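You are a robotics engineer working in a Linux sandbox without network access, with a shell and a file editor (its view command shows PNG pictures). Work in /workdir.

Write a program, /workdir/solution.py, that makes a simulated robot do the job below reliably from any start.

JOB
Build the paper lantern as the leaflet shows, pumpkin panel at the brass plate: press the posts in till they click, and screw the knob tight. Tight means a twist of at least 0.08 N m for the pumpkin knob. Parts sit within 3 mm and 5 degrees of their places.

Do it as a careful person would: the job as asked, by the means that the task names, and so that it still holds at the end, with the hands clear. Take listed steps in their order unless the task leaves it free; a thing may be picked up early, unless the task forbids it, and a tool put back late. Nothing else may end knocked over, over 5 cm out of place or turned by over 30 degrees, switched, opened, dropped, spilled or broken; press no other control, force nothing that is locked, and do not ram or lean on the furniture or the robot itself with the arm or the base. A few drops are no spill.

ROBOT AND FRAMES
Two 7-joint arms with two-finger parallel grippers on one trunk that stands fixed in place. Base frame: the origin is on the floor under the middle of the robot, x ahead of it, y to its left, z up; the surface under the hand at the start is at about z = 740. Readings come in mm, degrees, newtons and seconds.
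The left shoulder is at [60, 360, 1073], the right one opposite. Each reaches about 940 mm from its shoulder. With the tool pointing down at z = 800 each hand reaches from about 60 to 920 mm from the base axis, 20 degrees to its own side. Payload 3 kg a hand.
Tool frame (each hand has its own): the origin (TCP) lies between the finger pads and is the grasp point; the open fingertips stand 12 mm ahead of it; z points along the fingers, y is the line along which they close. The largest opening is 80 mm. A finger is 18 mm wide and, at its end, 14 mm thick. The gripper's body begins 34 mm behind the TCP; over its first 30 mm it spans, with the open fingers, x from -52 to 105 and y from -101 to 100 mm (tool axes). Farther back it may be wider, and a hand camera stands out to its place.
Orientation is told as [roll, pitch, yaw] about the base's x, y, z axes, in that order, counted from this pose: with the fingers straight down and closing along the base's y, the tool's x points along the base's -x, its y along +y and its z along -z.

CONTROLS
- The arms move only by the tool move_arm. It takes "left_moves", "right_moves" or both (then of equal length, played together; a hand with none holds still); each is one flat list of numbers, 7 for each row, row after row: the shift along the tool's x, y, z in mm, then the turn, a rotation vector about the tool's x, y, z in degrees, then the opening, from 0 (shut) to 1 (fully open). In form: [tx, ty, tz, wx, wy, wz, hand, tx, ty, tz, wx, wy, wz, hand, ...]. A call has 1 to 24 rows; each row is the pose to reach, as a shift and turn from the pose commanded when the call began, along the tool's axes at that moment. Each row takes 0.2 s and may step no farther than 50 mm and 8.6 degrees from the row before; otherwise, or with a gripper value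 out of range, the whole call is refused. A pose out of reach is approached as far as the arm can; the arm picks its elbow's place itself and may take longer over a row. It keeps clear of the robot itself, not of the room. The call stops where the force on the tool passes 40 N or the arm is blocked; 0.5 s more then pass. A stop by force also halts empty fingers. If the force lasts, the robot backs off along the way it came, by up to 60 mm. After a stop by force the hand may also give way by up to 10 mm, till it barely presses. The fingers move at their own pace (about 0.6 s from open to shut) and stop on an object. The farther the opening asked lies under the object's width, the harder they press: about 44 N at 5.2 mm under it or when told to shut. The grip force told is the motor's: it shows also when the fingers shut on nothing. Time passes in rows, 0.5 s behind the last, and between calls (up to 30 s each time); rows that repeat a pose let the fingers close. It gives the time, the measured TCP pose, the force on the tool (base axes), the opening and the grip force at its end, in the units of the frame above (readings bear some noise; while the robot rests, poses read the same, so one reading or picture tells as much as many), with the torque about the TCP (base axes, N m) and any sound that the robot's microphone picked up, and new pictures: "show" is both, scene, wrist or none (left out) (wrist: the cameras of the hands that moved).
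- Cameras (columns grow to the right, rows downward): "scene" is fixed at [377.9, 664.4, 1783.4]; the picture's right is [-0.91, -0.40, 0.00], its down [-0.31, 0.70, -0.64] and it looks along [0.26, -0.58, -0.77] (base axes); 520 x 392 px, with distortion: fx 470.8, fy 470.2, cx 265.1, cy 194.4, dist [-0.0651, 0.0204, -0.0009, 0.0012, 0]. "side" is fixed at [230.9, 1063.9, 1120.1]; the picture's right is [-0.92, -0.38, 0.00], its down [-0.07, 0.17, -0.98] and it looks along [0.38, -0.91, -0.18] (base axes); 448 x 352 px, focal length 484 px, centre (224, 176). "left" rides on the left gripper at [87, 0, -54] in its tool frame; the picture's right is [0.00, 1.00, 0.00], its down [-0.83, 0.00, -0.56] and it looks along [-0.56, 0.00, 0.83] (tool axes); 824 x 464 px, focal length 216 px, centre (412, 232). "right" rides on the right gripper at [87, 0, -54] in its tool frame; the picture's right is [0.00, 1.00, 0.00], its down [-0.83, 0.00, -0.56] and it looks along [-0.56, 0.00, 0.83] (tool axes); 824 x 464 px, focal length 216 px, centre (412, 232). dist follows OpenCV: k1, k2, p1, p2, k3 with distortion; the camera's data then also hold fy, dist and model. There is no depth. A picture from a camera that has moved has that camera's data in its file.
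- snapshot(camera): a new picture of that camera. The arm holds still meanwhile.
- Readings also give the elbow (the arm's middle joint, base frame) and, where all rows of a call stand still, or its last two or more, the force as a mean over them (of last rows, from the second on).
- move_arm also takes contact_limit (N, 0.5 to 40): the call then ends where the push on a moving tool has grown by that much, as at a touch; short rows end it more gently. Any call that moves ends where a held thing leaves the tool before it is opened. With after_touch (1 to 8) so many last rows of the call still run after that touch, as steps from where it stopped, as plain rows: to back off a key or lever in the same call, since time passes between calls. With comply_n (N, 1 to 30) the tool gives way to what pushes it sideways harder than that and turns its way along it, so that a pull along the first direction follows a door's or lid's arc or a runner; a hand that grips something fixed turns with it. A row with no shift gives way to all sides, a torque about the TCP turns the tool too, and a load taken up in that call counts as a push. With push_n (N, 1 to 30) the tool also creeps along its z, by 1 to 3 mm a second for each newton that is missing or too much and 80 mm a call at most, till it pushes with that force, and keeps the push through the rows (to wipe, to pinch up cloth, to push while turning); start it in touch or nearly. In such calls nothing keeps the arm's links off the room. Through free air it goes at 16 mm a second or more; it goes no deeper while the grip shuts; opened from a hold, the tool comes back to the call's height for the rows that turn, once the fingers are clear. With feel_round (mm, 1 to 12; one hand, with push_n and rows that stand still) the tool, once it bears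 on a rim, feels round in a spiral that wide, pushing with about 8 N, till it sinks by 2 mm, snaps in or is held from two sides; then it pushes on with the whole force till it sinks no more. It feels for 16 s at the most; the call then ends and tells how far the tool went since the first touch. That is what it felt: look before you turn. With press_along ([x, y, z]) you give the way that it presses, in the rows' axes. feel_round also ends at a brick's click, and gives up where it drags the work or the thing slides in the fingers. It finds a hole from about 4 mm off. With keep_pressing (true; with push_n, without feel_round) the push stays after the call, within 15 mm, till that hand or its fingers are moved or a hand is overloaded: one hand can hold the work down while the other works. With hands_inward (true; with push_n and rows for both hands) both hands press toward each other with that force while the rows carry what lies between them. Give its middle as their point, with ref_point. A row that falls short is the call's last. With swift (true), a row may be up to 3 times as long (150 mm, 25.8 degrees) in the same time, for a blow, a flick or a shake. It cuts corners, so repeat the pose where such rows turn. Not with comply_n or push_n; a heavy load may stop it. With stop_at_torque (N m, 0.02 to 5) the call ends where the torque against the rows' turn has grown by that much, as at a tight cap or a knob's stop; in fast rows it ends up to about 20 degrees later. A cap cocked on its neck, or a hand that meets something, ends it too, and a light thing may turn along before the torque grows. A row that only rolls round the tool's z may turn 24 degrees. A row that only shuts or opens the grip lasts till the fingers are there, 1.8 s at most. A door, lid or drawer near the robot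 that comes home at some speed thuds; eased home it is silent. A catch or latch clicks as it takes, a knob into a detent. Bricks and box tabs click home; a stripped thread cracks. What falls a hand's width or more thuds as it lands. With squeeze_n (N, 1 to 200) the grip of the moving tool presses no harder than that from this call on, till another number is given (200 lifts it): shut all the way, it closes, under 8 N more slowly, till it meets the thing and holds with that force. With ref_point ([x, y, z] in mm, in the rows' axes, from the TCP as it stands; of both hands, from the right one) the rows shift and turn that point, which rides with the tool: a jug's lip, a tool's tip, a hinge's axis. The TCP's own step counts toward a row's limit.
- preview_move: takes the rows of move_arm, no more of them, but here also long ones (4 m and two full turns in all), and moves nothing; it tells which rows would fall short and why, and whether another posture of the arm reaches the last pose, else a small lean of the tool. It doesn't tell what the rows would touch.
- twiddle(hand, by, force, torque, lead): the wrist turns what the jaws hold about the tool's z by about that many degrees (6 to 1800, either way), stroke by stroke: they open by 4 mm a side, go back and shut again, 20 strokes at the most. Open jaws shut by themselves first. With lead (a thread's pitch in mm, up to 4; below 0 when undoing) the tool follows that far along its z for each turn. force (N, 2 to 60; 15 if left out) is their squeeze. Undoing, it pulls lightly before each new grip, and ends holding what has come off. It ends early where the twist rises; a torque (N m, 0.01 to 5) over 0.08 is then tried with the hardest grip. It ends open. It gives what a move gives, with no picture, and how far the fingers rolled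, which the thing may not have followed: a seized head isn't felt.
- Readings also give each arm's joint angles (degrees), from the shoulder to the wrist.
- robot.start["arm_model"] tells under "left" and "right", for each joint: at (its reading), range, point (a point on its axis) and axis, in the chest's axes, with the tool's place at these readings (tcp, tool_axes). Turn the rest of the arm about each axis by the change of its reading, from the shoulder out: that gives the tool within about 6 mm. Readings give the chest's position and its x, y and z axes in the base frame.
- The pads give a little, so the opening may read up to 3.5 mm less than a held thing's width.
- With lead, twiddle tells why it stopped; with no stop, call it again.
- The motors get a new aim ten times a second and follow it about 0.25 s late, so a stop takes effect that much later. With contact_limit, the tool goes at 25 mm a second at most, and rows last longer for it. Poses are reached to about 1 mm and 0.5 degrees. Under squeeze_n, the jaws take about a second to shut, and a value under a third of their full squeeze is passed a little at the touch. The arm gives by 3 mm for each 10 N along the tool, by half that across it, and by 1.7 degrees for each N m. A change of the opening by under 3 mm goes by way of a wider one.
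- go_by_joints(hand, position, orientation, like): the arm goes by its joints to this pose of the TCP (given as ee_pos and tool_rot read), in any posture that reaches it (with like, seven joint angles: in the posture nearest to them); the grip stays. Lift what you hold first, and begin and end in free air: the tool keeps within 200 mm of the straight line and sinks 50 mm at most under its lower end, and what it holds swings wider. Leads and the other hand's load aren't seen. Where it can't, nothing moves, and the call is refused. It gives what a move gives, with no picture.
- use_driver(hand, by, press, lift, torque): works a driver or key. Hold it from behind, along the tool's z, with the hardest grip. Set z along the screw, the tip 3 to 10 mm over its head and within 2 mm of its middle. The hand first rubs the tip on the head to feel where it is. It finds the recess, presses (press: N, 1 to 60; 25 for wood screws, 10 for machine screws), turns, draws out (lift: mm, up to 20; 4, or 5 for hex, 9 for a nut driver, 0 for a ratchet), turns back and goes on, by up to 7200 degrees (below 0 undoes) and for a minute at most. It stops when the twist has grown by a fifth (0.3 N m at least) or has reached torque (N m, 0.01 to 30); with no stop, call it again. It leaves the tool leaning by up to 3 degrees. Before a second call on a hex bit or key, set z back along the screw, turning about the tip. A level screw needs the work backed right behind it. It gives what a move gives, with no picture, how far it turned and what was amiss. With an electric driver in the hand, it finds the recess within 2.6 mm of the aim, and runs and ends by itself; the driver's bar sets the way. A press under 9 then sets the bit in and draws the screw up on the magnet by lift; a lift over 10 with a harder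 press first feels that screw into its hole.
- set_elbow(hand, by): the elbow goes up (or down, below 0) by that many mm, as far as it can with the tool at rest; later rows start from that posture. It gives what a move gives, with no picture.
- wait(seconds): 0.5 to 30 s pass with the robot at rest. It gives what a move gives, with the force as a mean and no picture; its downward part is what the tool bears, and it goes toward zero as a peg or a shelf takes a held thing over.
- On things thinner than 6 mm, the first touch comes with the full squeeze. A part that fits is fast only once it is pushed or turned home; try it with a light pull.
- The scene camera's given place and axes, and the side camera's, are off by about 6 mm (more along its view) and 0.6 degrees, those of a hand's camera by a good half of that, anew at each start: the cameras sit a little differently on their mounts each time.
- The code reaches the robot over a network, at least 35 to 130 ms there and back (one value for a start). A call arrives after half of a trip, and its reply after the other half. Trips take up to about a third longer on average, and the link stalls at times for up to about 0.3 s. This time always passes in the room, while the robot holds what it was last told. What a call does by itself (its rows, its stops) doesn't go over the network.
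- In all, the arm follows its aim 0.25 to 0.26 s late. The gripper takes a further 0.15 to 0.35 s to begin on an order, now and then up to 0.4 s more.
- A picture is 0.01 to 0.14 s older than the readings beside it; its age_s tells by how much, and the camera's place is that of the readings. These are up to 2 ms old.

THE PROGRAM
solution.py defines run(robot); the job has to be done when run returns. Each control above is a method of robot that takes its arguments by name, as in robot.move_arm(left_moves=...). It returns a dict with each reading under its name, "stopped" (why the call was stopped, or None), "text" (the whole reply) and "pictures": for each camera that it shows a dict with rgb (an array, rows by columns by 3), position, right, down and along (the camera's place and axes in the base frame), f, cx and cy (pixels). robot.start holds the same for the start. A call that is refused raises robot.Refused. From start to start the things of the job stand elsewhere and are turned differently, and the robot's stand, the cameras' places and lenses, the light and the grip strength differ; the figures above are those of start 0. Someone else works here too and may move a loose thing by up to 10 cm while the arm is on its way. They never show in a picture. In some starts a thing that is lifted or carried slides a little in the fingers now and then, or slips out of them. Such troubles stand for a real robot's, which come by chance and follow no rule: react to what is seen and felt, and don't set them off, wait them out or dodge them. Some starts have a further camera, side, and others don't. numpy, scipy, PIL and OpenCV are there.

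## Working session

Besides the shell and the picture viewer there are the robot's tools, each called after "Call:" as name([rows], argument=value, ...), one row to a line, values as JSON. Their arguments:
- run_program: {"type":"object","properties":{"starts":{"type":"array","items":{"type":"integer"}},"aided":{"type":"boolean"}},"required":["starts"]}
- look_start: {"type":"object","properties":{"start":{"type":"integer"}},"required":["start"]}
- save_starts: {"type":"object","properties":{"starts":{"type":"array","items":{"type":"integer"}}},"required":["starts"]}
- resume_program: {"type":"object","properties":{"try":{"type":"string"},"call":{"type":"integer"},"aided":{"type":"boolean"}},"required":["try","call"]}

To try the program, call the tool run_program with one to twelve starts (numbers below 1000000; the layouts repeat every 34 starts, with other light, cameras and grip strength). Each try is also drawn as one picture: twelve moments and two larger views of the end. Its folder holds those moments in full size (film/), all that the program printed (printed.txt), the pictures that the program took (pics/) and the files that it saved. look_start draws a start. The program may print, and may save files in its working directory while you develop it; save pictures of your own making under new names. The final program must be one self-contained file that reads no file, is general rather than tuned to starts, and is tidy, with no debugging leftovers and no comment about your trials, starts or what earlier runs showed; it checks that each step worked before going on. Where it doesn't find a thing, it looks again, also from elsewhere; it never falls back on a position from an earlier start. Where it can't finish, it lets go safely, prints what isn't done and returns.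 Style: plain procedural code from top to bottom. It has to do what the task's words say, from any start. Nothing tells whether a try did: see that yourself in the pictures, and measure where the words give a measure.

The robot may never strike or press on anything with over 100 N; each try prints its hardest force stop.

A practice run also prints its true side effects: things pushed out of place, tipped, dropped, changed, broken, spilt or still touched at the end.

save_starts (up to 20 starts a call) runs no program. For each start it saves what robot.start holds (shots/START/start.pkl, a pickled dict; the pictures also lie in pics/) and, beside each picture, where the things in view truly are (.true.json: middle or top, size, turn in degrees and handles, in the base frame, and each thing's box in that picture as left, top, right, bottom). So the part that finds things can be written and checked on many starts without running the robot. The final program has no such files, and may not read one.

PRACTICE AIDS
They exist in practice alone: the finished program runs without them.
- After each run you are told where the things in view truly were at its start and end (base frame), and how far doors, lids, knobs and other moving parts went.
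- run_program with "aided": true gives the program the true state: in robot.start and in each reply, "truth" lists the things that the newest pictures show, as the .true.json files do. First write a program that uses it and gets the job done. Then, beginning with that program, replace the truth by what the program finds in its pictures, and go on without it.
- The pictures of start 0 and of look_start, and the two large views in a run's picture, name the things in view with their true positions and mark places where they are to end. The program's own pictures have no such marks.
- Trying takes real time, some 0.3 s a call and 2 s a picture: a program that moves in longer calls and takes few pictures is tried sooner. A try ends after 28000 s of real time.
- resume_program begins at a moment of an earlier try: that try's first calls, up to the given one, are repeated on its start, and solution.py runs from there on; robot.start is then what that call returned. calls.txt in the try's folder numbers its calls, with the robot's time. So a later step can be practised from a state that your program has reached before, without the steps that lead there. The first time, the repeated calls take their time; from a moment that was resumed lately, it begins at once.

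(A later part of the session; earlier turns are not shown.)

Call:
run_program(starts=[13,18,20,21,22,23,24,25,26,27,28,29], aided=true)

```text
start 13: the program ran to its end; ended at 604 s after 348 calls; force stops 0; side effects: none; picture: runs/018_start13/film.png
truly, at the start (base frame, mm): battery tea light middle [585.0, -62.0, 759.0], turned -127.0 degrees; pumpkin lantern panel middle [845.0, 65.0, 800.0], turned -90.0 degrees; bat lantern panel middle [845.0, -405.0, 800.0], turned -90.0 degrees; leaf lantern panel middle [845.0, 195.0, 800.0], turned -90.0 degrees; acorn lantern panel middle [845.0, -275.0, 800.0], turned -90.0 degrees; lantern roof middle [627.0, -411.0, 771.0], turned 93.0 degrees; corner post middle [690.0, 235.0, 812.0], turned -90.0 degrees; corner post middle [690.0, 173.0, 812.0], turned -90.0 degrees; corner post middle [690.0, 111.0, 812.0], turned -90.0 degrees; corner post middle [690.0, 49.0, 812.0], turned -90.0 degrees; pumpkin knob middle [711.0, -246.0, 760.0], turned -13.0 degrees; lantern project board middle [760.0, -105.0, 754.0], turned -90.0 degrees; lantern foot middle [790.0, -105.0, 757.0], turned -90.0 degrees
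truly, at the end (base frame, mm): battery tea light middle [680.0, -69.0, 780.0], turned -128.0 degrees; pumpkin lantern panel middle [845.0, 65.0, 800.0], turned -90.0 degrees; bat lantern panel middle [680.0, -116.0, 816.0], turned -1.0 degrees; leaf lantern panel middle [728.0, -70.0, 816.0], turned 89.0 degrees; acorn lantern panel middle [681.0, -22.0, 816.0], turned 179.0 degrees; lantern roof middle [627.0, -411.0, 771.0], turned 93.0 degrees; corner post middle [634.0, -21.0, 816.0], turned -91.0 degrees; corner post middle [633.0, -115.0, 816.0], turned -91.0 degrees; corner post middle [728.0, -23.0, 816.0], turned -91.0 degrees; corner post middle [727.0, -117.0, 816.0], turned -91.0 degrees; pumpkin knob middle [711.0, -246.0, 760.0], turned -13.0 degrees
Stopped: no hand can take the pumpkin panel to its seat. Not done: pumpkin panel, roof, knob.

real 1689 cpu 170 calls 348

start 18: the program ran to its end; ended at 1026 s after 566 calls; force stops 0; side effects: none; picture: runs/018_start18/film.png
truly, at the start (base frame, mm): battery tea light middle [577.0, -49.0, 764.0], turned 152.0 degrees; pumpkin lantern panel middle [795.0, 65.0, 800.0], turned -90.0 degrees; bat lantern panel middle [795.0, -405.0, 800.0], turned -90.0 degrees; leaf lantern panel middle [795.0, 195.0, 800.0], turned -90.0 degrees; acorn lantern panel middle [795.0, -275.0, 800.0], turned -90.0 degrees; lantern roof middle [672.0, -415.0, 771.0], turned -38.0 degrees; corner post middle [640.0, 235.0, 812.0], turned -90.0 degrees; corner post middle [640.0, 173.0, 812.0], turned -90.0 degrees; corner post middle [640.0, 111.0, 812.0], turned -90.0 degrees; corner post middle [640.0, 49.0, 812.0], turned -90.0 degrees; pumpkin knob middle [696.0, -275.0, 760.0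], turned -112.0 degrees; lantern project board middle [710.0, -105.0, 754.0], turned -90.0 degrees; lantern foot middle [740.0, -105.0, 757.0], turned -90.0 degrees
truly, at the end (base frame, mm): battery tea light middle [674.0, -79.0, 780.0], turned 135.0 degrees; pumpkin lantern panel middle [627.0, -77.0, 816.0], turned -92.0 degrees; bat lantern panel middle [672.0, -126.0, 816.0], turned -3.0 degrees; leaf lantern panel middle [720.0, -81.0, 816.0], turned 88.0 degrees; acorn lantern panel middle [676.0, -32.0, 816.0], turned 178.0 degrees; lantern roof middle [673.0, -79.0, 897.0], turned -3.0 degrees; corner post middle [629.0, -30.0, 816.0], turned -93.0 degrees; corner post middle [625.0, -124.0, 816.0], turned -92.0 degrees; corner post middle [723.0, -34.0, 816.0], turned -92.0 degrees; corner post middle [719.0, -128.0, 816.0], turned -92.0 degrees; pumpkin knob middle [673.0, -79.0, 928.0], turned 47.0 degrees
The lantern is built, and its knob is tight.
c121 p34 SLID post 2; c351 p99 MISS bat panel; c360 p103 MISS bat panel; c368 p106 MISS bat panel
real 2708 cpu 289 calls 566

start 20: the program ran to its end; ended at 978 s after 531 calls; force stops 0; side effects: none; picture: runs/018_start20/film.png
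truly, at the start (base frame, mm): battery tea light middle [588.0, -189.0, 764.0], turned -179.0 degrees; pumpkin lantern panel middle [795.0, 165.0, 800.0], turned -90.0 degrees; bat lantern panel middle [795.0, -305.0, 800.0], turned -90.0 degrees; leaf lantern panel middle [795.0, 295.0, 800.0], turned -90.0 degrees; acorn lantern panel middle [795.0, -175.0, 800.0], turned -90.0 degrees; lantern roof middle [655.0, -370.0, 771.0], turned 175.0 degrees; corner post middle [640.0, 335.0, 812.0], turned -90.0 degrees; corner post middle [640.0, 273.0, 812.0], turned -90.0 degrees; corner post middle [640.0, 211.0, 812.0], turned -90.0 degrees; corner post middle [640.0, 149.0, 812.0], turned -90.0 degrees; pumpkin knob middle [764.0, -260.0, 760.0], turned 178.0 degrees; lantern project board middle [710.0, -5.0, 754.0], turned -90.0 degrees; lantern foot middle [740.0, -5.0, 757.0], turned -90.0 degrees
truly, at the end (base frame, mm): battery tea light middle [714.0, 9.0, 780.0], turned -178.0 degrees; pumpkin lantern panel middle [668.0, 8.0, 816.0], turned -89.0 degrees; bat lantern panel middle [716.0, -37.0, 816.0], turned 1.0 degrees; leaf lantern panel middle [762.0, 11.0, 816.0], turned 92.0 degrees; acorn lantern panel middle [714.0, 56.0, 816.0], turned -178.0 degrees; lantern roof middle [715.0, 10.0, 897.0], turned -179.0 degrees; corner post middle [667.0, 55.0, 816.0], turned -89.0 degrees; corner post middle [670.0, -39.0, 816.0], turned -88.0 degrees; corner post middle [761.0, 58.0, 816.0], turned -89.0 degrees; corner post middle [764.0, -36.0, 816.0], turned -89.0 degrees; pumpkin knob middle [715.0, 10.0, 928.0], turned -25.0 degrees
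The lantern is built, and its knob is tight.
c376 p101 MISS pumpkin panel
real 2587 cpu 258 calls 531

start 21: the program ran to its end; ended at 1013 s after 555 calls; force stops 0; side effects: none; picture: runs/018_start21/film.png
truly, at the start (base frame, mm): battery tea light middle [641.0, -47.0, 764.0], turned -166.0 degrees; pumpkin lantern panel middle [795.0, 115.0, 800.0], turned -90.0 degrees; bat lantern panel middle [795.0, -355.0, 800.0], turned -90.0 degrees; leaf lantern panel middle [795.0, 245.0, 800.0], turned -90.0 degrees; acorn lantern panel middle [795.0, -225.0, 800.0], turned -90.0 degrees; lantern roof middle [621.0, -431.0, 771.0], turned 7.0 degrees; corner post middle [640.0, 285.0, 812.0], turned -90.0 degrees; corner post middle [640.0, 223.0, 812.0], turned -90.0 degrees; corner post middle [640.0, 161.0, 812.0], turned -90.0 degrees; corner post middle [640.0, 99.0, 812.0], turned -90.0 degrees; pumpkin knob middle [691.0, -250.0, 760.0], turned 162.0 degrees; lantern project board middle [710.0, -55.0, 754.0], turned -90.0 degrees; lantern foot middle [740.0, -55.0, 757.0], turned -90.0 degrees
truly, at the end (base frame, mm): battery tea light middle [700.0, -30.0, 780.0], turned -165.0 degrees; pumpkin lantern panel middle [654.0, -31.0, 816.0], turned -88.0 degrees; bat lantern panel middle [703.0, -77.0, 816.0], turned 2.0 degrees; leaf lantern panel middle [747.0, -28.0, 816.0], turned 92.0 degrees; acorn lantern panel middle [699.0, 17.0, 816.0], turned -178.0 degrees; lantern roof middle [701.0, -30.0, 897.0], turned 1.0 degrees; corner post middle [652.0, 15.0, 816.0], turned -88.0 degrees; corner post middle [655.0, -78.0, 816.0], turned -88.0 degrees; corner post middle [746.0, 19.0, 816.0], turned -88.0 degrees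; corner post middle [749.0, -75.0, 816.0], turned -87.0 degrees; pumpkin knob middle [701.0, -30.0, 928.0], turned -42.0 degrees
The lantern is built, and its knob is tight.
c169 p47 MISS post 4; c305 p79 MISS leaf panel
real 2592 cpu 217 calls 555

start 22: the program ran to its end; ended at 1012 s after 539 calls; force stops 0; side effects: none; picture: runs/018_start22/film.png
truly, at the start (base frame, mm): battery tea light middle [858.0, -475.0, 764.0], turned -123.0 degrees; pumpkin lantern panel middle [795.0, 65.0, 800.0], turned -90.0 degrees; bat lantern panel middle [795.0, -405.0, 800.0], turned -90.0 degrees; leaf lantern panel middle [795.0, 195.0, 800.0], turned -90.0 degrees; acorn lantern panel middle [795.0, -275.0, 800.0], turned -90.0 degrees; lantern roof middle [664.0, -426.0, 771.0], turned 175.0 degrees; corner post middle [640.0, 235.0, 812.0], turned -90.0 degrees; corner post middle [640.0, 173.0, 812.0], turned -90.0 degrees; corner post middle [640.0, 111.0, 812.0], turned -90.0 degrees; corner post middle [640.0, 49.0, 812.0], turned -90.0 degrees; pumpkin knob middle [738.0, -292.0, 760.0], turned 171.0 degrees
truly, at the end (base frame, mm): battery tea light middle [678.0, -75.0, 780.0], turned 130.0 degrees; pumpkin lantern panel middle [631.0, -74.0, 816.0], turned -92.0 degrees; bat lantern panel middle [676.0, -123.0, 816.0], turned -2.0 degrees; leaf lantern panel middle [725.0, -78.0, 816.0], turned 88.0 degrees; acorn lantern panel middle [680.0, -29.0, 816.0], turned 178.0 degrees; lantern roof middle [678.0, -75.0, 897.0], turned 177.0 degrees; corner post middle [633.0, -26.0, 816.0], turned -92.0 degrees; corner post middle [629.0, -120.0, 816.0], turned -92.0 degrees; corner post middle [727.0, -30.0, 816.0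], turned -93.0 degrees; corner post middle [723.0, -124.0, 816.0], turned -93.0 degrees; pumpkin knob middle [678.0, -75.0, 928.0], turned -39.0 degrees
The lantern is built, and its knob is tight.
c87 p25 SLID post 1; c155 p44 MISS post 4; c259 p71 SLID leaf panel; c290 p79 MISS leaf panel; c368 p98 SLID pumpkin panel
real 2523 cpu 218 calls 539

start 23: the program ran to its end; ended at 1145 s after 615 calls; force stops 0; side effects: none; picture: runs/018_start23/film.png
truly, at the start (base frame, mm): battery tea light middle [857.0, -277.0, 764.0], turned 180.0 degrees; pumpkin lantern panel middle [795.0, 165.0, 800.0], turned -90.0 degrees; bat lantern panel middle [795.0, -305.0, 800.0], turned -90.0 degrees; leaf lantern panel middle [795.0, 295.0, 800.0], turned -90.0 degrees; acorn lantern panel middle [795.0, -175.0, 800.0], turned -90.0 degrees; lantern roof middle [686.0, -279.0, 771.0], turned 165.0 degrees; corner post middle [640.0, 335.0, 812.0], turned -90.0 degrees; corner post middle [640.0, 273.0, 812.0], turned -90.0 degrees; corner post middle [640.0, 211.0, 812.0], turned -90.0 degrees; corner post middle [640.0, 149.0, 812.0], turned -90.0 degrees; pumpkin knob middle [665.0, -149.0, 760.0], turned 17.0 degrees; lantern project board middle [710.0, -5.0, 754.0], turned -90.0 degrees; lantern foot middle [740.0, -5.0, 757.0], turned -90.0 degrees
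truly, at the end (base frame, mm): battery tea light middle [717.0, 7.0, 780.0], turned 172.0 degrees; pumpkin lantern panel middle [670.0, 10.0, 816.0], turned -93.0 degrees; bat lantern panel middle [715.0, -41.0, 816.0], turned -3.0 degrees; leaf lantern panel middle [764.0, 4.0, 816.0], turned 87.0 degrees; acorn lantern panel middle [720.0, 53.0, 816.0], turned 177.0 degrees; lantern roof middle [717.0, 7.0, 897.0], turned 175.0 degrees; corner post middle [673.0, 57.0, 816.0], turned -93.0 degrees; corner post middle [667.0, -37.0, 816.0], turned -93.0 degrees; corner post middle [767.0, 51.0, 816.0], turned -93.0 degrees; corner post middle [761.0, -43.0, 816.0], turned -94.0 degrees; pumpkin knob middle [717.0, 7.0, 928.0], turned 140.0 degrees
The lantern is built, and its knob is tight.
c82 p23 SLID post 1; c171 p46 LOST tea light; c278 p76 MISS acorn panel; c340 p92 MISS leaf panel; c349 p96 MISS leaf panel; c405 p110 MISS bat panel; c434 p118 SLID pumpkin panel; c481 p129 MOVED roof
real 2838 cpu 280 calls 615

start 24: the program ran to its end; ended at 958 s after 562 calls; force stops 0; side effects: none; picture: runs/018_start24/film.png
truly, at the start (base frame, mm): battery tea light middle [733.0, -150.0, 764.0], turned 86.0 degrees; pumpkin lantern panel middle [795.0, 165.0, 800.0], turned -90.0 degrees; bat lantern panel middle [795.0, -305.0, 800.0], turned -90.0 degrees; leaf lantern panel middle [795.0, 295.0, 800.0], turned -90.0 degrees; acorn lantern panel middle [795.0, -175.0, 800.0], turned -90.0 degrees; lantern roof middle [627.0, -334.0, 771.0], turned 103.0 degrees; corner post middle [640.0, 335.0, 812.0], turned -90.0 degrees; corner post middle [640.0, 273.0, 812.0], turned -90.0 degrees; corner post middle [640.0, 211.0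, 812.0], turned -90.0 degrees; corner post middle [640.0, 149.0, 812.0], turned -90.0 degrees; pumpkin knob middle [737.0, -258.0, 760.0], turned -133.0 degrees; lantern project board middle [710.0, -5.0, 754.0], turned -90.0 degrees; lantern foot middle [740.0, -5.0, 757.0], turned -90.0 degrees
truly, at the end (base frame, mm): battery tea light middle [716.0, 1.0, 780.0], turned 65.0 degrees; pumpkin lantern panel middle [670.0, 5.0, 816.0], turned -97.0 degrees; bat lantern panel middle [712.0, -46.0, 816.0], turned -7.0 degrees; leaf lantern panel middle [763.0, -6.0, 816.0], turned 83.0 degrees; acorn lantern panel middle [722.0, 47.0, 816.0], turned 173.0 degrees; lantern roof middle [717.0, 0.0, 897.0], turned 82.0 degrees; corner post middle [676.0, 53.0, 816.0], turned -97.0 degrees; corner post middle [665.0, -41.0, 816.0], turned -97.0 degrees; corner post middle [769.0, 41.0, 816.0], turned -97.0 degrees; corner post middle [758.0, -52.0, 816.0], turned -97.0 degrees; pumpkin knob middle [717.0, 0.0, 928.0], turned 16.0 degrees
The lantern is built, and its knob is tight.
c273 p71 MISS leaf panel; c281 p74 MISS leaf panel; c289 p77 MISS leaf panel; c298 p80 MISS leaf panel; c307 p84 MISS leaf panel; c315 p87 MISS leaf panel
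real 2575 cpu 218 calls 562

start 25: the program ran to its end; ended at 1011 s after 606 calls; force stops 0; side effects: none; picture: runs/018_start25/film.png
truly, at the start (base frame, mm): battery tea light middle [602.0, -168.0, 763.0], turned 53.0 degrees; pumpkin lantern panel middle [845.0, 115.0, 800.0], turned -90.0 degrees; bat lantern panel middle [845.0, -355.0, 800.0], turned -90.0 degrees; leaf lantern panel middle [845.0, 245.0, 800.0], turned -90.0 degrees; acorn lantern panel middle [845.0, -225.0, 800.0], turned -90.0 degrees; lantern roof middle [694.0, -427.0, 771.0], turned -61.0 degrees; corner post middle [690.0, 285.0, 812.0], turned -90.0 degrees; corner post middle [690.0, 223.0, 812.0], turned -90.0 degrees; corner post middle [690.0, 161.0, 812.0], turned -90.0 degrees; corner post middle [690.0, 99.0, 812.0], turned -90.0 degrees; pumpkin knob middle [797.0, -258.0, 760.0], turned -46.0 degrees; lantern project board middle [760.0, -55.0, 754.0], turned -90.0 degrees; lantern foot middle [790.0, -55.0, 757.0], turned -90.0 degrees
truly, at the end (base frame, mm): battery tea light middle [708.0, -26.0, 780.0], turned 48.0 degrees; pumpkin lantern panel middle [661.0, -23.0, 816.0], turned -93.0 degrees; bat lantern panel middle [706.0, -72.0, 816.0], turned -3.0 degrees; leaf lantern panel middle [754.0, -27.0, 816.0], turned 87.0 degrees; acorn lantern panel middle [711.0, 22.0, 816.0], turned 177.0 degrees; lantern roof middle [708.0, -25.0, 897.0], turned -94.0 degrees; corner post middle [663.0, 25.0, 816.0], turned -93.0 degrees; corner post middle [658.0, -69.0, 816.0], turned -93.0 degrees; corner post middle [757.0, 20.0, 816.0], turned -93.0 degrees; corner post middle [752.0, -74.0, 816.0], turned -93.0 degrees; pumpkin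 knob middle [708.0, -25.0, 928.0], turned 106.0 degrees
The lantern is built, and its knob is tight.
c126 p35 SLID post 3; c273 p73 MISS leaf panel; c282 p77 MISS leaf panel; c290 p80 MISS leaf panel; c298 p83 MISS leaf panel; c306 p86 MISS leaf panel; c314 p89 MISS leaf panel; c322 p92 MISS leaf panel; c330 p95 MISS leaf panel; c338 p98 MISS leaf panel; c346 p101 MISS leaf panel; c406 p117 SLID bat panel; c406 p117 MISS bat panel
real 2681 cpu 247 calls 606

start 26: the program ran to its end; ended at 1024 s after 557 calls; force stops 0; side effects: none; picture: runs/018_start26/film.png
truly, at the start (base frame, mm): battery tea light middle [625.0, -6.0, 764.0], turned 62.0 degrees; pumpkin lantern panel middle [845.0, 115.0, 800.0], turned -90.0 degrees; bat lantern panel middle [845.0, -355.0, 800.0], turned -90.0 degrees; leaf lantern panel middle [845.0, 245.0, 800.0], turned -90.0 degrees; acorn lantern panel middle [845.0, -225.0, 800.0], turned -90.0 degrees; lantern roof middle [651.0, -407.0, 771.0], turned -167.0 degrees; corner post middle [690.0, 285.0, 812.0], turned -90.0 degrees; corner post middle [690.0, 223.0, 812.0], turned -90.0 degrees; corner post middle [690.0, 161.0, 812.0], turned -90.0 degrees; corner post middle [690.0, 99.0, 812.0], turned -90.0 degrees; pumpkin knob middle [778.0, -287.0, 760.0], turned 138.0 degrees; lantern project board middle [760.0, -55.0, 754.0], turned -90.0 degrees; lantern foot middle [790.0, -55.0, 757.0], turned -90.0 degrees
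truly, at the end (base frame, mm): battery tea light middle [703.0, -17.0, 780.0], turned 27.0 degrees; pumpkin lantern panel middle [656.0, -13.0, 816.0], turned -94.0 degrees; bat lantern panel middle [699.0, -63.0, 816.0], turned -4.0 degrees; leaf lantern panel middle [749.0, -20.0, 816.0], turned 86.0 degrees; acorn lantern panel middle [706.0, 30.0, 816.0], turned 176.0 degrees; lantern roof middle [703.0, -16.0, 897.0], turned 175.0 degrees; corner post middle [659.0, 34.0, 816.0], turned -94.0 degrees; corner post middle [652.0, -60.0, 816.0], turned -94.0 degrees; corner post middle [753.0, 27.0, 816.0], turned -94.0 degrees; corner post middle [746.0, -67.0, 816.0], turned -94.0 degrees; pumpkin knob middle [703.0, -16.0, 928.0], turned -69.0 degrees
The lantern is built, and its knob is tight.
c348 p89 MISS bat panel; c408 p103 MISS pumpkin panel
real 2610 cpu 204 calls 557

start 27: the program ran to its end; ended at 1034 s after 581 calls; force stops 0; side effects: none; picture: runs/018_start27/film.png
truly, at the start (base frame, mm): battery tea light middle [591.0, 54.0, 761.0], turned 13.0 degrees; pumpkin lantern panel middle [845.0, 165.0, 800.0], turned -90.0 degrees; bat lantern panel middle [845.0, -305.0, 800.0], turned -90.0 degrees; leaf lantern panel middle [845.0, 295.0, 800.0], turned -90.0 degrees; acorn lantern panel middle [845.0, -175.0, 800.0], turned -90.0 degrees; lantern roof middle [724.0, -365.0, 771.0], turned 124.0 degrees; corner post middle [690.0, 335.0, 812.0], turned -90.0 degrees; corner post middle [690.0, 273.0, 812.0], turned -90.0 degrees; corner post middle [690.0, 211.0, 812.0], turned -90.0 degrees; corner post middle [690.0, 149.0, 812.0], turned -90.0 degrees; pumpkin knob middle [722.0, -242.0, 760.0],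 turned 2.0 degrees; lantern project board middle [760.0, -5.0, 754.0], turned -90.0 degrees; lantern foot middle [790.0, -5.0, 757.0], turned -90.0 degrees
truly, at the end (base frame, mm): battery tea light middle [721.0, 6.0, 780.0], turned 7.0 degrees; pumpkin lantern panel middle [675.0, 10.0, 816.0], turned -95.0 degrees; bat lantern panel middle [717.0, -41.0, 816.0], turned -5.0 degrees; leaf lantern panel middle [768.0, 2.0, 816.0], turned 85.0 degrees; acorn lantern panel middle [725.0, 53.0, 816.0], turned 175.0 degrees; lantern roof middle [721.0, 6.0, 897.0], turned 84.0 degrees; corner post middle [679.0, 58.0, 816.0], turned -95.0 degrees; corner post middle [670.0, -36.0, 816.0], turned -95.0 degrees; corner post middle [772.0, 49.0, 816.0], turned -95.0 degrees; corner post middle [764.0, -45.0, 816.0], turned -95.0 degrees; pumpkin knob middle [721.0, 6.0, 928.0], turned 157.0 degrees
The lantern is built, and its knob is tight.
c62 p17 BLOCKED foot; c283 p78 MISS leaf panel; c291 p81 MISS leaf panel; c299 p84 MISS leaf panel; c307 p87 MISS leaf panel; c316 p91 MISS leaf panel; c324 p94 MISS leaf panel; c332 p97 MISS leaf panel
real 2670 cpu 255 calls 581

start 28: the program ran to its end; ended at 1039 s after 566 calls; force stops 0; side effects: none; picture: runs/018_start28/film.png
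truly, at the start (base frame, mm): battery tea light middle [593.0, 56.0, 762.0], turned -167.0 degrees; pumpkin lantern panel middle [845.0, 165.0, 800.0], turned -90.0 degrees; bat lantern panel middle [845.0, -305.0, 800.0], turned -90.0 degrees; leaf lantern panel middle [845.0, 295.0, 800.0], turned -90.0 degrees; acorn lantern panel middle [845.0, -175.0, 800.0], turned -90.0 degrees; lantern roof middle [699.0, -365.0, 771.0], turned 81.0 degrees; corner post middle [690.0, 335.0, 812.0], turned -90.0 degrees; corner post middle [690.0, 273.0, 812.0], turned -90.0 degrees; corner post middle [690.0, 211.0, 812.0], turned -90.0 degrees; corner post middle [690.0, 149.0, 812.0], turned -90.0 degrees; pumpkin knob middle [745.0, -102.0, 760.0], turned -56.0 degrees; lantern project board middle [760.0, -5.0, 754.0], turned -90.0 degrees; lantern foot middle [790.0, -5.0, 757.0], turned -90.0 degrees
truly, at the end (base frame, mm): battery tea light middle [726.0, 12.0, 780.0], turned -170.0 degrees; pumpkin lantern panel middle [679.0, 13.0, 816.0], turned -92.0 degrees; bat lantern panel middle [724.0, -35.0, 816.0], turned -3.0 degrees; leaf lantern panel middle [773.0, 9.0, 816.0], turned 87.0 degrees; acorn lantern panel middle [729.0, 58.0, 816.0], turned 177.0 degrees; lantern roof middle [726.0, 11.0, 897.0], turned 86.0 degrees; corner post middle [681.0, 60.0, 816.0], turned -92.0 degrees; corner post middle [677.0, -34.0, 816.0], turned -93.0 degrees; corner post middle [775.0, 56.0, 816.0], turned -93.0 degrees; corner post middle [771.0, -38.0, 816.0], turned -93.0 degrees; pumpkin knob middle [726.0, 11.0, 928.0], turned 169.0 degrees
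The lantern is built, and its knob is tight.
c105 p29 MISS post 1; c303 p82 MISS leaf panel; c417 p112 MISS pumpkin panel
real 2636 cpu 259 calls 566

start 29: the program ran to its end; ended at 1089 s after 583 calls; force stops 0; side effects: none; picture: runs/018_start29/film.png
truly, at the start (base frame, mm): battery tea light middle [553.0, -193.0, 763.0], turned -15.0 degrees; pumpkin lantern panel middle [795.0, 115.0, 800.0], turned -90.0 degrees; bat lantern panel middle [795.0, -355.0, 800.0], turned -90.0 degrees; leaf lantern panel middle [795.0, 245.0, 800.0], turned -90.0 degrees; acorn lantern panel middle [795.0, -225.0, 800.0], turned -90.0 degrees; lantern roof middle [619.0, -336.0, 771.0], turned -84.0 degrees; corner post middle [640.0, 285.0, 812.0], turned -90.0 degrees; corner post middle [640.0, 223.0, 812.0], turned -90.0 degrees; corner post middle [640.0, 161.0, 812.0], turned -90.0 degrees; corner post middle [640.0, 99.0, 812.0], turned -90.0 degrees; pumpkin knob middle [745.0, -221.0, 760.0], turned 143.0 degrees
truly, at the end (base frame, mm): battery tea light middle [702.0, -28.0, 780.0], turned -16.0 degrees; pumpkin lantern panel middle [655.0, -26.0, 816.0], turned -94.0 degrees; bat lantern panel middle [699.0, -76.0, 816.0], turned -4.0 degrees; leaf lantern panel middle [749.0, -32.0, 816.0], turned 86.0 degrees; acorn lantern panel middle [706.0, 19.0, 816.0], turned 176.0 degrees; lantern roof middle [702.0, -29.0, 897.0], turned -95.0 degrees; corner post middle [659.0, 22.0, 816.0], turned -94.0 degrees; corner post middle [651.0, -72.0, 816.0], turned -95.0 degrees; corner post middle [752.0, 15.0, 816.0], turned -94.0 degrees; corner post middle [745.0, -79.0, 816.0], turned -94.0 degrees; pumpkin knob middle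 [702.0, -29.0, 928.0], turned -66.0 degrees
The lantern is built, and its knob is tight.
c279 p73 MISS leaf panel; c288 p77 MISS leaf panel; c369 p96 SLID pumpkin panel; c399 p103 MISS pumpkin panel; c425 p109 LOST roof
real 2729 cpu 257 calls 583
```

```bash
cd /workdir; ls; ls dev src; cat mk.sh lg.sh; wc -l src/*.py; cat dev/e10.py
```

```text
dev
lg.sh
mk.sh
mont.py
pics
runs
shots
solution.py
src
start0
tab.py
dev:
cal0.pkl
e1.py
e10.py
e2.py
e3.py
e4.py
e5.py
e6.py
e7.py
e8.py
e9.py
ed.py
fit0.py
lib0.py
lib1.py
m1.py
m2.py
m3.py
off.py
t1.py
t10.py
t11.py
t12.py
t13.py
t14.py
t2.py
t3.py
t4.py
t5.py
t6.py
t7.py
t8.py
t9.py
v.py
wrap.py
x.py
z.py

src:
a_geometry.py
b_kit.py
c_vision.py
d_motion.py
e_finding.py
f_planning.py
g_job.py
#!/bin/bash
cd /workdir; cat src/[a-z]_*.py dev/wrap.py $1 > solution.py; python -c "import solution" && wc -l solution.py
#!/bin/bash
# lg.sh run start from_regex nlines
f=runs/$(printf %03d $1)_start$2/log.txt; [ -f $f ] || f=runs/$(printf %03d $1)_start$2/printed.txt
grep -v "candidate\|head pan\|approached as far as the arm can: row 1$\| reset \| twist \| found " $f | sed -n "/$3/,\$p" | head -${4:-40} | cut -c1-${5:-170}
   80 src/a_geometry.py
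  107 src/b_kit.py
  241 src/c_vision.py
  124 src/d_motion.py
  190 src/e_finding.py
  103 src/f_planning.py
  361 src/g_job.py
 1206 total

_lower_in = lower_in
_rng = np.random.default_rng()
_tried = set()
def lower_in(name, plan, nudge):
    thing, hand = things[name], plan["hand"]
    def off(): m = inverse(seat_of(name)) @ tool_pose(hand) @ thing["held"]; return m[:3, 3]
    if "panel" in name and name not in _tried:
        _tried.add(name)
        for k in range(5):
            n, a = _rng.normal(size=2) * (0.8 if k else 0)
            tool = seat_of(name) @ pose((n, a, 0)) @ inverse(thing["held"])
            move(hand, shifted(tool, z=114)); o1 = off()
            ok = move(hand, shifted(tool, z=100), step=1.5, contact_limit=4)
            note("try", name, hand, n, a, o1, off(), ok)
            if not ok:
                ok = move(hand, shifted(aims[hand], z=-8), step=1, contact_limit=9)
                note("   harder", off(), ok, reading(hand, "ft_force"))
            if not ok:
                along = [float(v) for v in -aims[hand][2, :3]]
                command("move_arm", **{hand + "_moves": [0] * 14}, push_n=3, feel_round=3, press_along=along); take_aim(hand)
                note("   felt", off(), reading(hand, "ft_force"))
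            move(hand, shifted(aims[hand], z=119 - off()[2]), step=8)
            measure("foot", measure_held(name, hand))
    _lower_in(name, plan, nudge)
```

```bash
cd /workdir; cat src/g_job.py
```

```text
# ---------------------------------------------------------------- handling

def raise_hand(hand, rise, step=10):
    move(hand, drawn_in(hand, shifted(aims[hand], z=rise)), step=step)


def approach(name, plan):
    """Brings the open hand round the thing, measuring it on the way. False if it has moved."""
    thing, hand = things[name], plan["hand"]
    grip = plan["grip"] @ pose((0, plan["aside"], 0))
    planned = thing["pose"]
    top = max(p["points"][:, 2].max() for p in thing["shape"]) - thing["height"]
    openings[hand] = plan["opening"]
    for rise in (max(top + 35, MAT_Z + 160 - (planned @ grip)[2, 3]), top + 22, 0):
        target = shifted(thing["pose"] @ grip, z=rise)
        if rise > top + 22:
            arrived = travel(hand, drawn_in(hand, target))
        else:
            arrived = move(hand, target, step=5, contact_limit=4)
        if not measure(name, look(hand)):
            note("GONE", name)
            find(name)
            return False
        moved = apart(thing["pose"], planned) > 8 or np.linalg.norm(turn_of(inverse(planned) @ thing["pose"])) > 10
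        if moved or not arrived:
            note("MOVED" if moved else "BLOCKED", name)
            return False
    return apart(thing["pose"] @ grip, tool_pose(hand)) < 2.5


def holds(name, hand):
    return abs(reading(hand, "width") - things[name]["width"]) < 2


def close_on(name, plan):
    """Shuts the hand and notes how the thing lies in it. False if the width is not the thing's."""
    thing, hand = things[name], plan["hand"]
    slack = inverse(tool_pose(hand)) @ thing["pose"] @ plan["grip"]
    set_opening(hand, 0, squeeze_n=thing["squeeze"])
    note("closed", name, reading(hand, "width"), slack)
    if not holds(name, hand):
        note("WIDTH", name)
        set_opening(hand, plan["opening"])
        return False
    thing.update(hand=hand, taken_from=thing["pose"],
                 held=pose(slack[:3, 3] * (1, 0, 1), (0, turn_of(slack)[1], 0)) @ inverse(plan["grip"]))
    return True


def let_go(name, hand):
    thing = things[name]
    thing.update(hand=None, pose=tool_pose(hand) @ thing["held"])
    set_opening(hand, thing["opening"])
    raise_hand(hand, 45)


def pick(name, goal, tilts=None):
    """Takes the thing with a grip that suits the goal. Returns the plan, or None if there is no such grip."""
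    for _ in range(6):
        plan = plan_grip(name, goal, tilts)
        if plan is None:
            return None
        if approach(name, plan) and close_on(name, plan):
            return plan
        raise_hand(plan["hand"], 45)
    raise Stuck(f"the {name} can't be gripped")


def lift(name, hand):
    raise_hand(hand, 26, step=6)
    return holds(name, hand)


def carry(name, hand, where):
    """Takes the held thing to this pose. False if it is lost on the way."""
    travel(hand, drawn_in(hand, where @ inverse(things[name]["held"])))
    return holds(name, hand)


def measure_held(name, hand):
    """Measures how the thing lies in the hand. Where it fits badly there, it may have slid or swung,
    which the other hand's camera helps to tell from the side. Returns this hand's view."""
    thing, view = things[name], look(hand)
    tool, shape, others = view["tool"], placed(thing["shape"], thing["held"]), scenery(name)
    fine, rough = (0.5, 0.3, 0.7, 0.1, 0.3, 0.2), (0.7, 0.4, 1.5, 0.1, 0.7, 0.2)
    where, share = refine([view], shape, others, tool, fine, (3, 2, 1.5))
    note("held", name, inverse(tool) @ where, share)
    if share < 0.8:
        views = [view, look(OTHER[hand])]
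        views[1]["fingers"] += view["fingers"]

        def merits(at):
            return np.array([edge_share(v, placed(shape, at), others) for v in views])

        starts = [shifted(tool, z=-drop) @ pose(turn=(0, swing, 0)) for drop in range(32) for swing in thing["swings"]]
        starts.sort(key=lambda at: -merits(at).sum())
        slid = max((refine(views, shape, others, at, rough)[0] for at in starts[:5]), key=lambda at: merits(at).sum())
        gain = merits(slid) - merits(where)
        note("   loose", inverse(tool) @ slid, merits(where), merits(slid))
        if gain[0] > 0.15 and gain.sum() > 0.3:
            note("SLID", name, inverse(tool) @ slid)
            where = refine([view], shape, others, slid, fine, (3, 2, 1.5))[0]
    thing["held"] = inverse(tool) @ where @ thing["held"]
    thing["pose"] = tool @ thing["held"]
    return view


def recover(name, hand):
    """Looks for a thing that has left the hand."""
    things[name]["hand"] = None
    note("LOST", name)
    look(hand)
    set_opening(hand, things[name]["opening"])
    find(name)


def put_down(name, hand, where):
    """Lowers the held thing at this pose until it bears, and lets go. False if it is lost on the way."""
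    if not carry(name, hand, shifted(where, z=25)):
        return False
    measure_held(name, hand)
    move(hand, shifted(where, z=22) @ inverse(things[name]["held"]))
    move(hand, shifted(where, z=-10) @ inverse(things[name]["held"]), step=2, contact_limit=3)
    let_go(name, hand)
    return True


def park(name, spot):
    """Moves a loose thing to a free place on the mat."""
    for goal in parking_spots(name, spot):
        plan = pick(name, goal, (0, 4, -4, 8, -8, 12, -12, 20, -20, 30, -30))
        if plan is not None:
            hand = plan["hand"]
            if not (lift(name, hand) and put_down(name, hand, goal @ upright(0, 0, 0, plan["turn"]))):
                recover(name, hand)
            elif not measure(name, look(hand)):
                find(name)
            return
    raise Stuck(f"the {name} is out of the hands' reach")


# ---------------------------------------------------------------- the leaflet's steps

STROKE = 168.0
TIGHT = 0.18


def set_foot():
    """Slides the foot, by its ring, to a spot where both hands can work on it."""
    foot = things["foot"]
    spot = choose_spot()
    note("spot", spot)
    for _ in range(5):
        for name in LOOSE:
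            if in_the_way(name, things[name]["pose"], spot):
                park(name, spot)
        if apart(foot["pose"], spot) < 4 and abs(yaw_of(inverse(spot) @ foot["pose"])) < 5:
            return
        start = foot["pose"]
        plan = pick("foot", spot)
        if plan is None:
            break
        hand = plan["hand"]
        if apart(foot["pose"], start) < 8:
            move(hand, spot @ inverse(foot["held"]), step=6, turn=4, contact_limit=12)
        let_go("foot", hand)
        foot["pose"] = upright(*foot["pose"][:2, 3], MAT_Z, yaw_of(foot["pose"]))
        if not measure("foot", look(hand)):
            find("foot")
    raise Stuck("the foot can't be brought within reach")


def seat_of(name, turn=0):
    return things["foot"]["pose"] @ things[name]["seat"] @ upright(0, 0, 0, turn)


def above_seat(name, hand):
    return (tool_pose(hand) @ things[name]["held"])[2, 3] - seat_of(name)[2, 3]


def is_home(name, hand):
    return "snap" in link["sounds"] or above_seat(name, hand) < things[name]["leeway"]


def line_up(name, plan):
    """Brings the held part right over its seat, measuring both. False if the part is lost."""
    thing, hand = things[name], plan["hand"]
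    gaps = [125, 30] if name == "tea light" else [42, 10]
    for _ in range(6):
        if not carry(name, hand, shifted(seat_of(name, plan["turn"]), z=thing["depth"] + gaps[0])):
            return False
        aimed = seat_of(name, plan["turn"]) @ inverse(thing["held"])
        if not measure("foot", measure_held(name, hand)):
            note("GONE", "foot")
            find("foot")
        elif apart(aimed, seat_of(name, plan["turn"]) @ inverse(thing["held"])) < 5:
            gaps.pop(0)
            if not gaps:
                return True
    raise Stuck(f"the {name} can't be lined up with its seat")


def lower_in(name, plan, nudge):
    """Lowers the held part into its seat until it bears. A post that hasn't clicked is pressed on,
    and the knob is given its first turn."""
    thing, hand = things[name], plan["hand"]
    tool = shifted(seat_of(name, plan["turn"]) @ inverse(thing["held"]), *nudge)
    move(hand, shifted(tool, z=thing["depth"] + 5))
    stages = [(thing["depth"] - 12, 1.5), (6, 5.0)] if thing["depth"] > 20 else []
    for height, step in stages + [(-7, 1.0)]:
        if not move(hand, shifted(tool, z=height), step=step, contact_limit=thing["push"]):
            break
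    note("lowered", name, above_seat(name, hand), inverse(tool) @ tool_pose(hand), reading(hand, "ft_force"), reading(hand, "ft_torque"), link["sounds"])
    if name.startswith("post") and "snap" not in link["sounds"] and above_seat(name, hand) < 5:
        note("NOSNAP")
        move(hand, shifted(tool, z=-12), step=1, contact_limit=2 * thing["push"])
    if name == "knob" and above_seat(name, hand) < thing["depth"] + 2:
        move(hand, aims[hand] @ pose(turn=(0, 0, STROKE)), turn=8.4, push_n=3)
        take_aim(hand)
        note("started", above_seat(name, hand), tool_pose(hand))


def bring_home(name, plan):
    """Puts the held part in its seat; after a miss it measures anew and aims a little to one side.
    False if the part is lost."""
    hand = plan["hand"]
    for nudge in [(0, 0), (0, 0), (0.9, 0), (-0.9, 0), (0, 0.9), (0, -0.9), (0, 0), (1, 1), (-1, -1), (1, -1), (-1, 1)]:
        if not line_up(name, plan):
            return False
        lower_in(name, plan, nudge)
        if not holds(name, hand):
            return False
        if not is_home(name, hand):
            measure_held(name, hand)
        if is_home(name, hand):
            return True
        note("MISS", name, round(above_seat(name, hand)))
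        raise_hand(hand, things[name]["depth"] + 10 - above_seat(name, hand), step=5)
    raise Stuck(f"the {name} doesn't go in")


def resists(hand):
    """Twists on slowly. True if the twist grows well past what counts as tight."""
    for _ in range(8):
        play(hand, [aims[hand] @ pose(turn=(0, 0, 3))] * 8)
        note("twist", reading(hand, "ft_torque"), reading(hand, "ft_force"), reading(hand, "width"), tool_pose(hand))
        if reading(hand, "ft_torque")[2] > TIGHT:
            return True
    return False


def screw_tight(hand):
    """Runs the knob down its stud stroke by stroke, pressing so that the lantern doesn't turn along.
    False if the knob is lost."""
    knob = things["knob"]
    rise = above_seat("knob", hand)
    knob.update(hand=None, pose=shifted(seat_of("knob"), z=rise))
    for _ in range(24):
        set_opening(hand, knob["opening"])
        yaw = wrist_middle(hand, aims[hand]) + STROKE / 2
        move(hand, aims[hand] @ pose(turn=(0, 0, stance(hand, aims[hand])[5] - yaw)), turn=20)
        view = look(hand)
        if not measure("foot", view):
            find("foot")
        knob["pose"] = shifted(seat_of("knob"), z=rise)
        note("knob seen", rise, inverse(seat_of("knob")) @ fit_edges("knob", [view], knob["pose"])[0])
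        grip = pointing_down(*shifted(knob["pose"], z=knob["height"])[:3, 3], yaw)
        travel(hand, grip)
        set_opening(hand, 0, squeeze_n=knob["squeeze"])
        if not holds("knob", hand):
            return False
        move(hand, shifted(grip, z=-3))
        note("pressed", reading(hand, "ft_force"), reading(hand, "width"))
        if move(hand, aims[hand] @ pose(turn=(0, 0, STROKE)), turn=12, stop_at_torque=0.15):
            note("stroke", reading(hand, "ft_torque"), reading(hand, "ft_force"), tool_pose(hand), elbow_swing(hand))
            rise = max(0.0, rise - KNOB_PITCH * STROKE / 360)
        else:
            note("stopped", reading(hand, "ft_torque"), reading(hand, "ft_force"), tool_pose(hand))
            move(hand, shifted(aims[hand], z=-4.5), step=1.5)
            if resists(hand):
                raise_hand(hand, 4.5)
                return True
    raise Stuck("the knob doesn't get tight")


def sits(name, hand):
    """Looks whether the part sits in its seat, from another side if need be."""
    thing = things[name]
    thing["pose"] = seat_of(name)
    _, _, z, _, _, yaw = stance(hand, aims[hand])
    for yaw in (yaw, wrist_middle(hand, aims[hand]) - 45, wrist_middle(hand, aims[hand]) + 45):
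        view = look_from(hand, pointing_down(*things["foot"]["pose"][:2, 3], max(z, MAT_Z + 185), yaw))
        measure("foot", view)
        thing["pose"] = seat_of(name)
        where, share = refine([view], thing["shape"], scenery(name), seat_of(name), (2, 2, 2, 0.5, 0.5, 1))
        note("sits", name, inverse(seat_of(name)) @ where, share)
        if share > 0.55 and np.linalg.norm((where - seat_of(name))[:3, 3]) < 2.2:
            return True
        note("UNSEEN", name)
    if share > 0.55:
        thing["pose"] = where
    else:
        find(name)
    return False


def fit(name):
    """Fetches the part and fits it to the lantern."""
    thing = things[name]
    for _ in range(5):
        plan = pick(name, seat_of(name))
        if plan is None and name in LOOSE:
            park(name, things["foot"]["pose"])
            continue
        if plan is None:
            raise Stuck(f"no hand can take the {name} to its seat")
        hand, link["sounds"] = plan["hand"], ""
        if name == "knob":
            plan["turn"] = wrist_middle(hand, seat_of(name)) + STROKE / 2 - yaw_of(seat_of(name) @ plan["grip"] @ DOWN)
        if not (lift(name, hand) and bring_home(name, plan) and (name != "knob" or screw_tight(hand))):
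            recover(name, hand)
            continue
        let_go(name, hand)
        if sits(name, hand):
            things["foot"]["shape"] = things["foot"]["shape"] + placed(things.pop(name)["shape"], thing["seat"])
            if name == "roof":
                things["foot"]["spread"] = (5, 5, 1, 0, 0, 5)
            return
    raise Stuck(f"the {name} can't be fitted")


def clear_hands():
    """Puts back whatever a hand still holds, and takes both hands away."""
    for name, thing in things.items():
        if thing.get("hand"):
            put_down(name, thing["hand"], thing["taken_from"])
    for hand in SHOULDERS:
        if openings[hand] == 0:
            set_opening(hand, 50)
            raise_hand(hand, 45)
        rest(hand)


def run(robot):
    link.update(robot=robot, reply=robot.start)
    things.clear()
    for hand in SHOULDERS:
        take_aim(hand)
        openings[hand] = 80
    to_do = list(kit())
    try:
        survey()
        while to_do:
            set_foot() if to_do[0] == "foot" else fit(to_do[0])
            to_do.pop(0)
        print("The lantern is built, and its knob is tight.")
    except (Stuck, robot.Refused) as reason:
        print(f"Stopped: {reason}. Not done: {', '.join(to_do)}.")
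    clear_hands()
```

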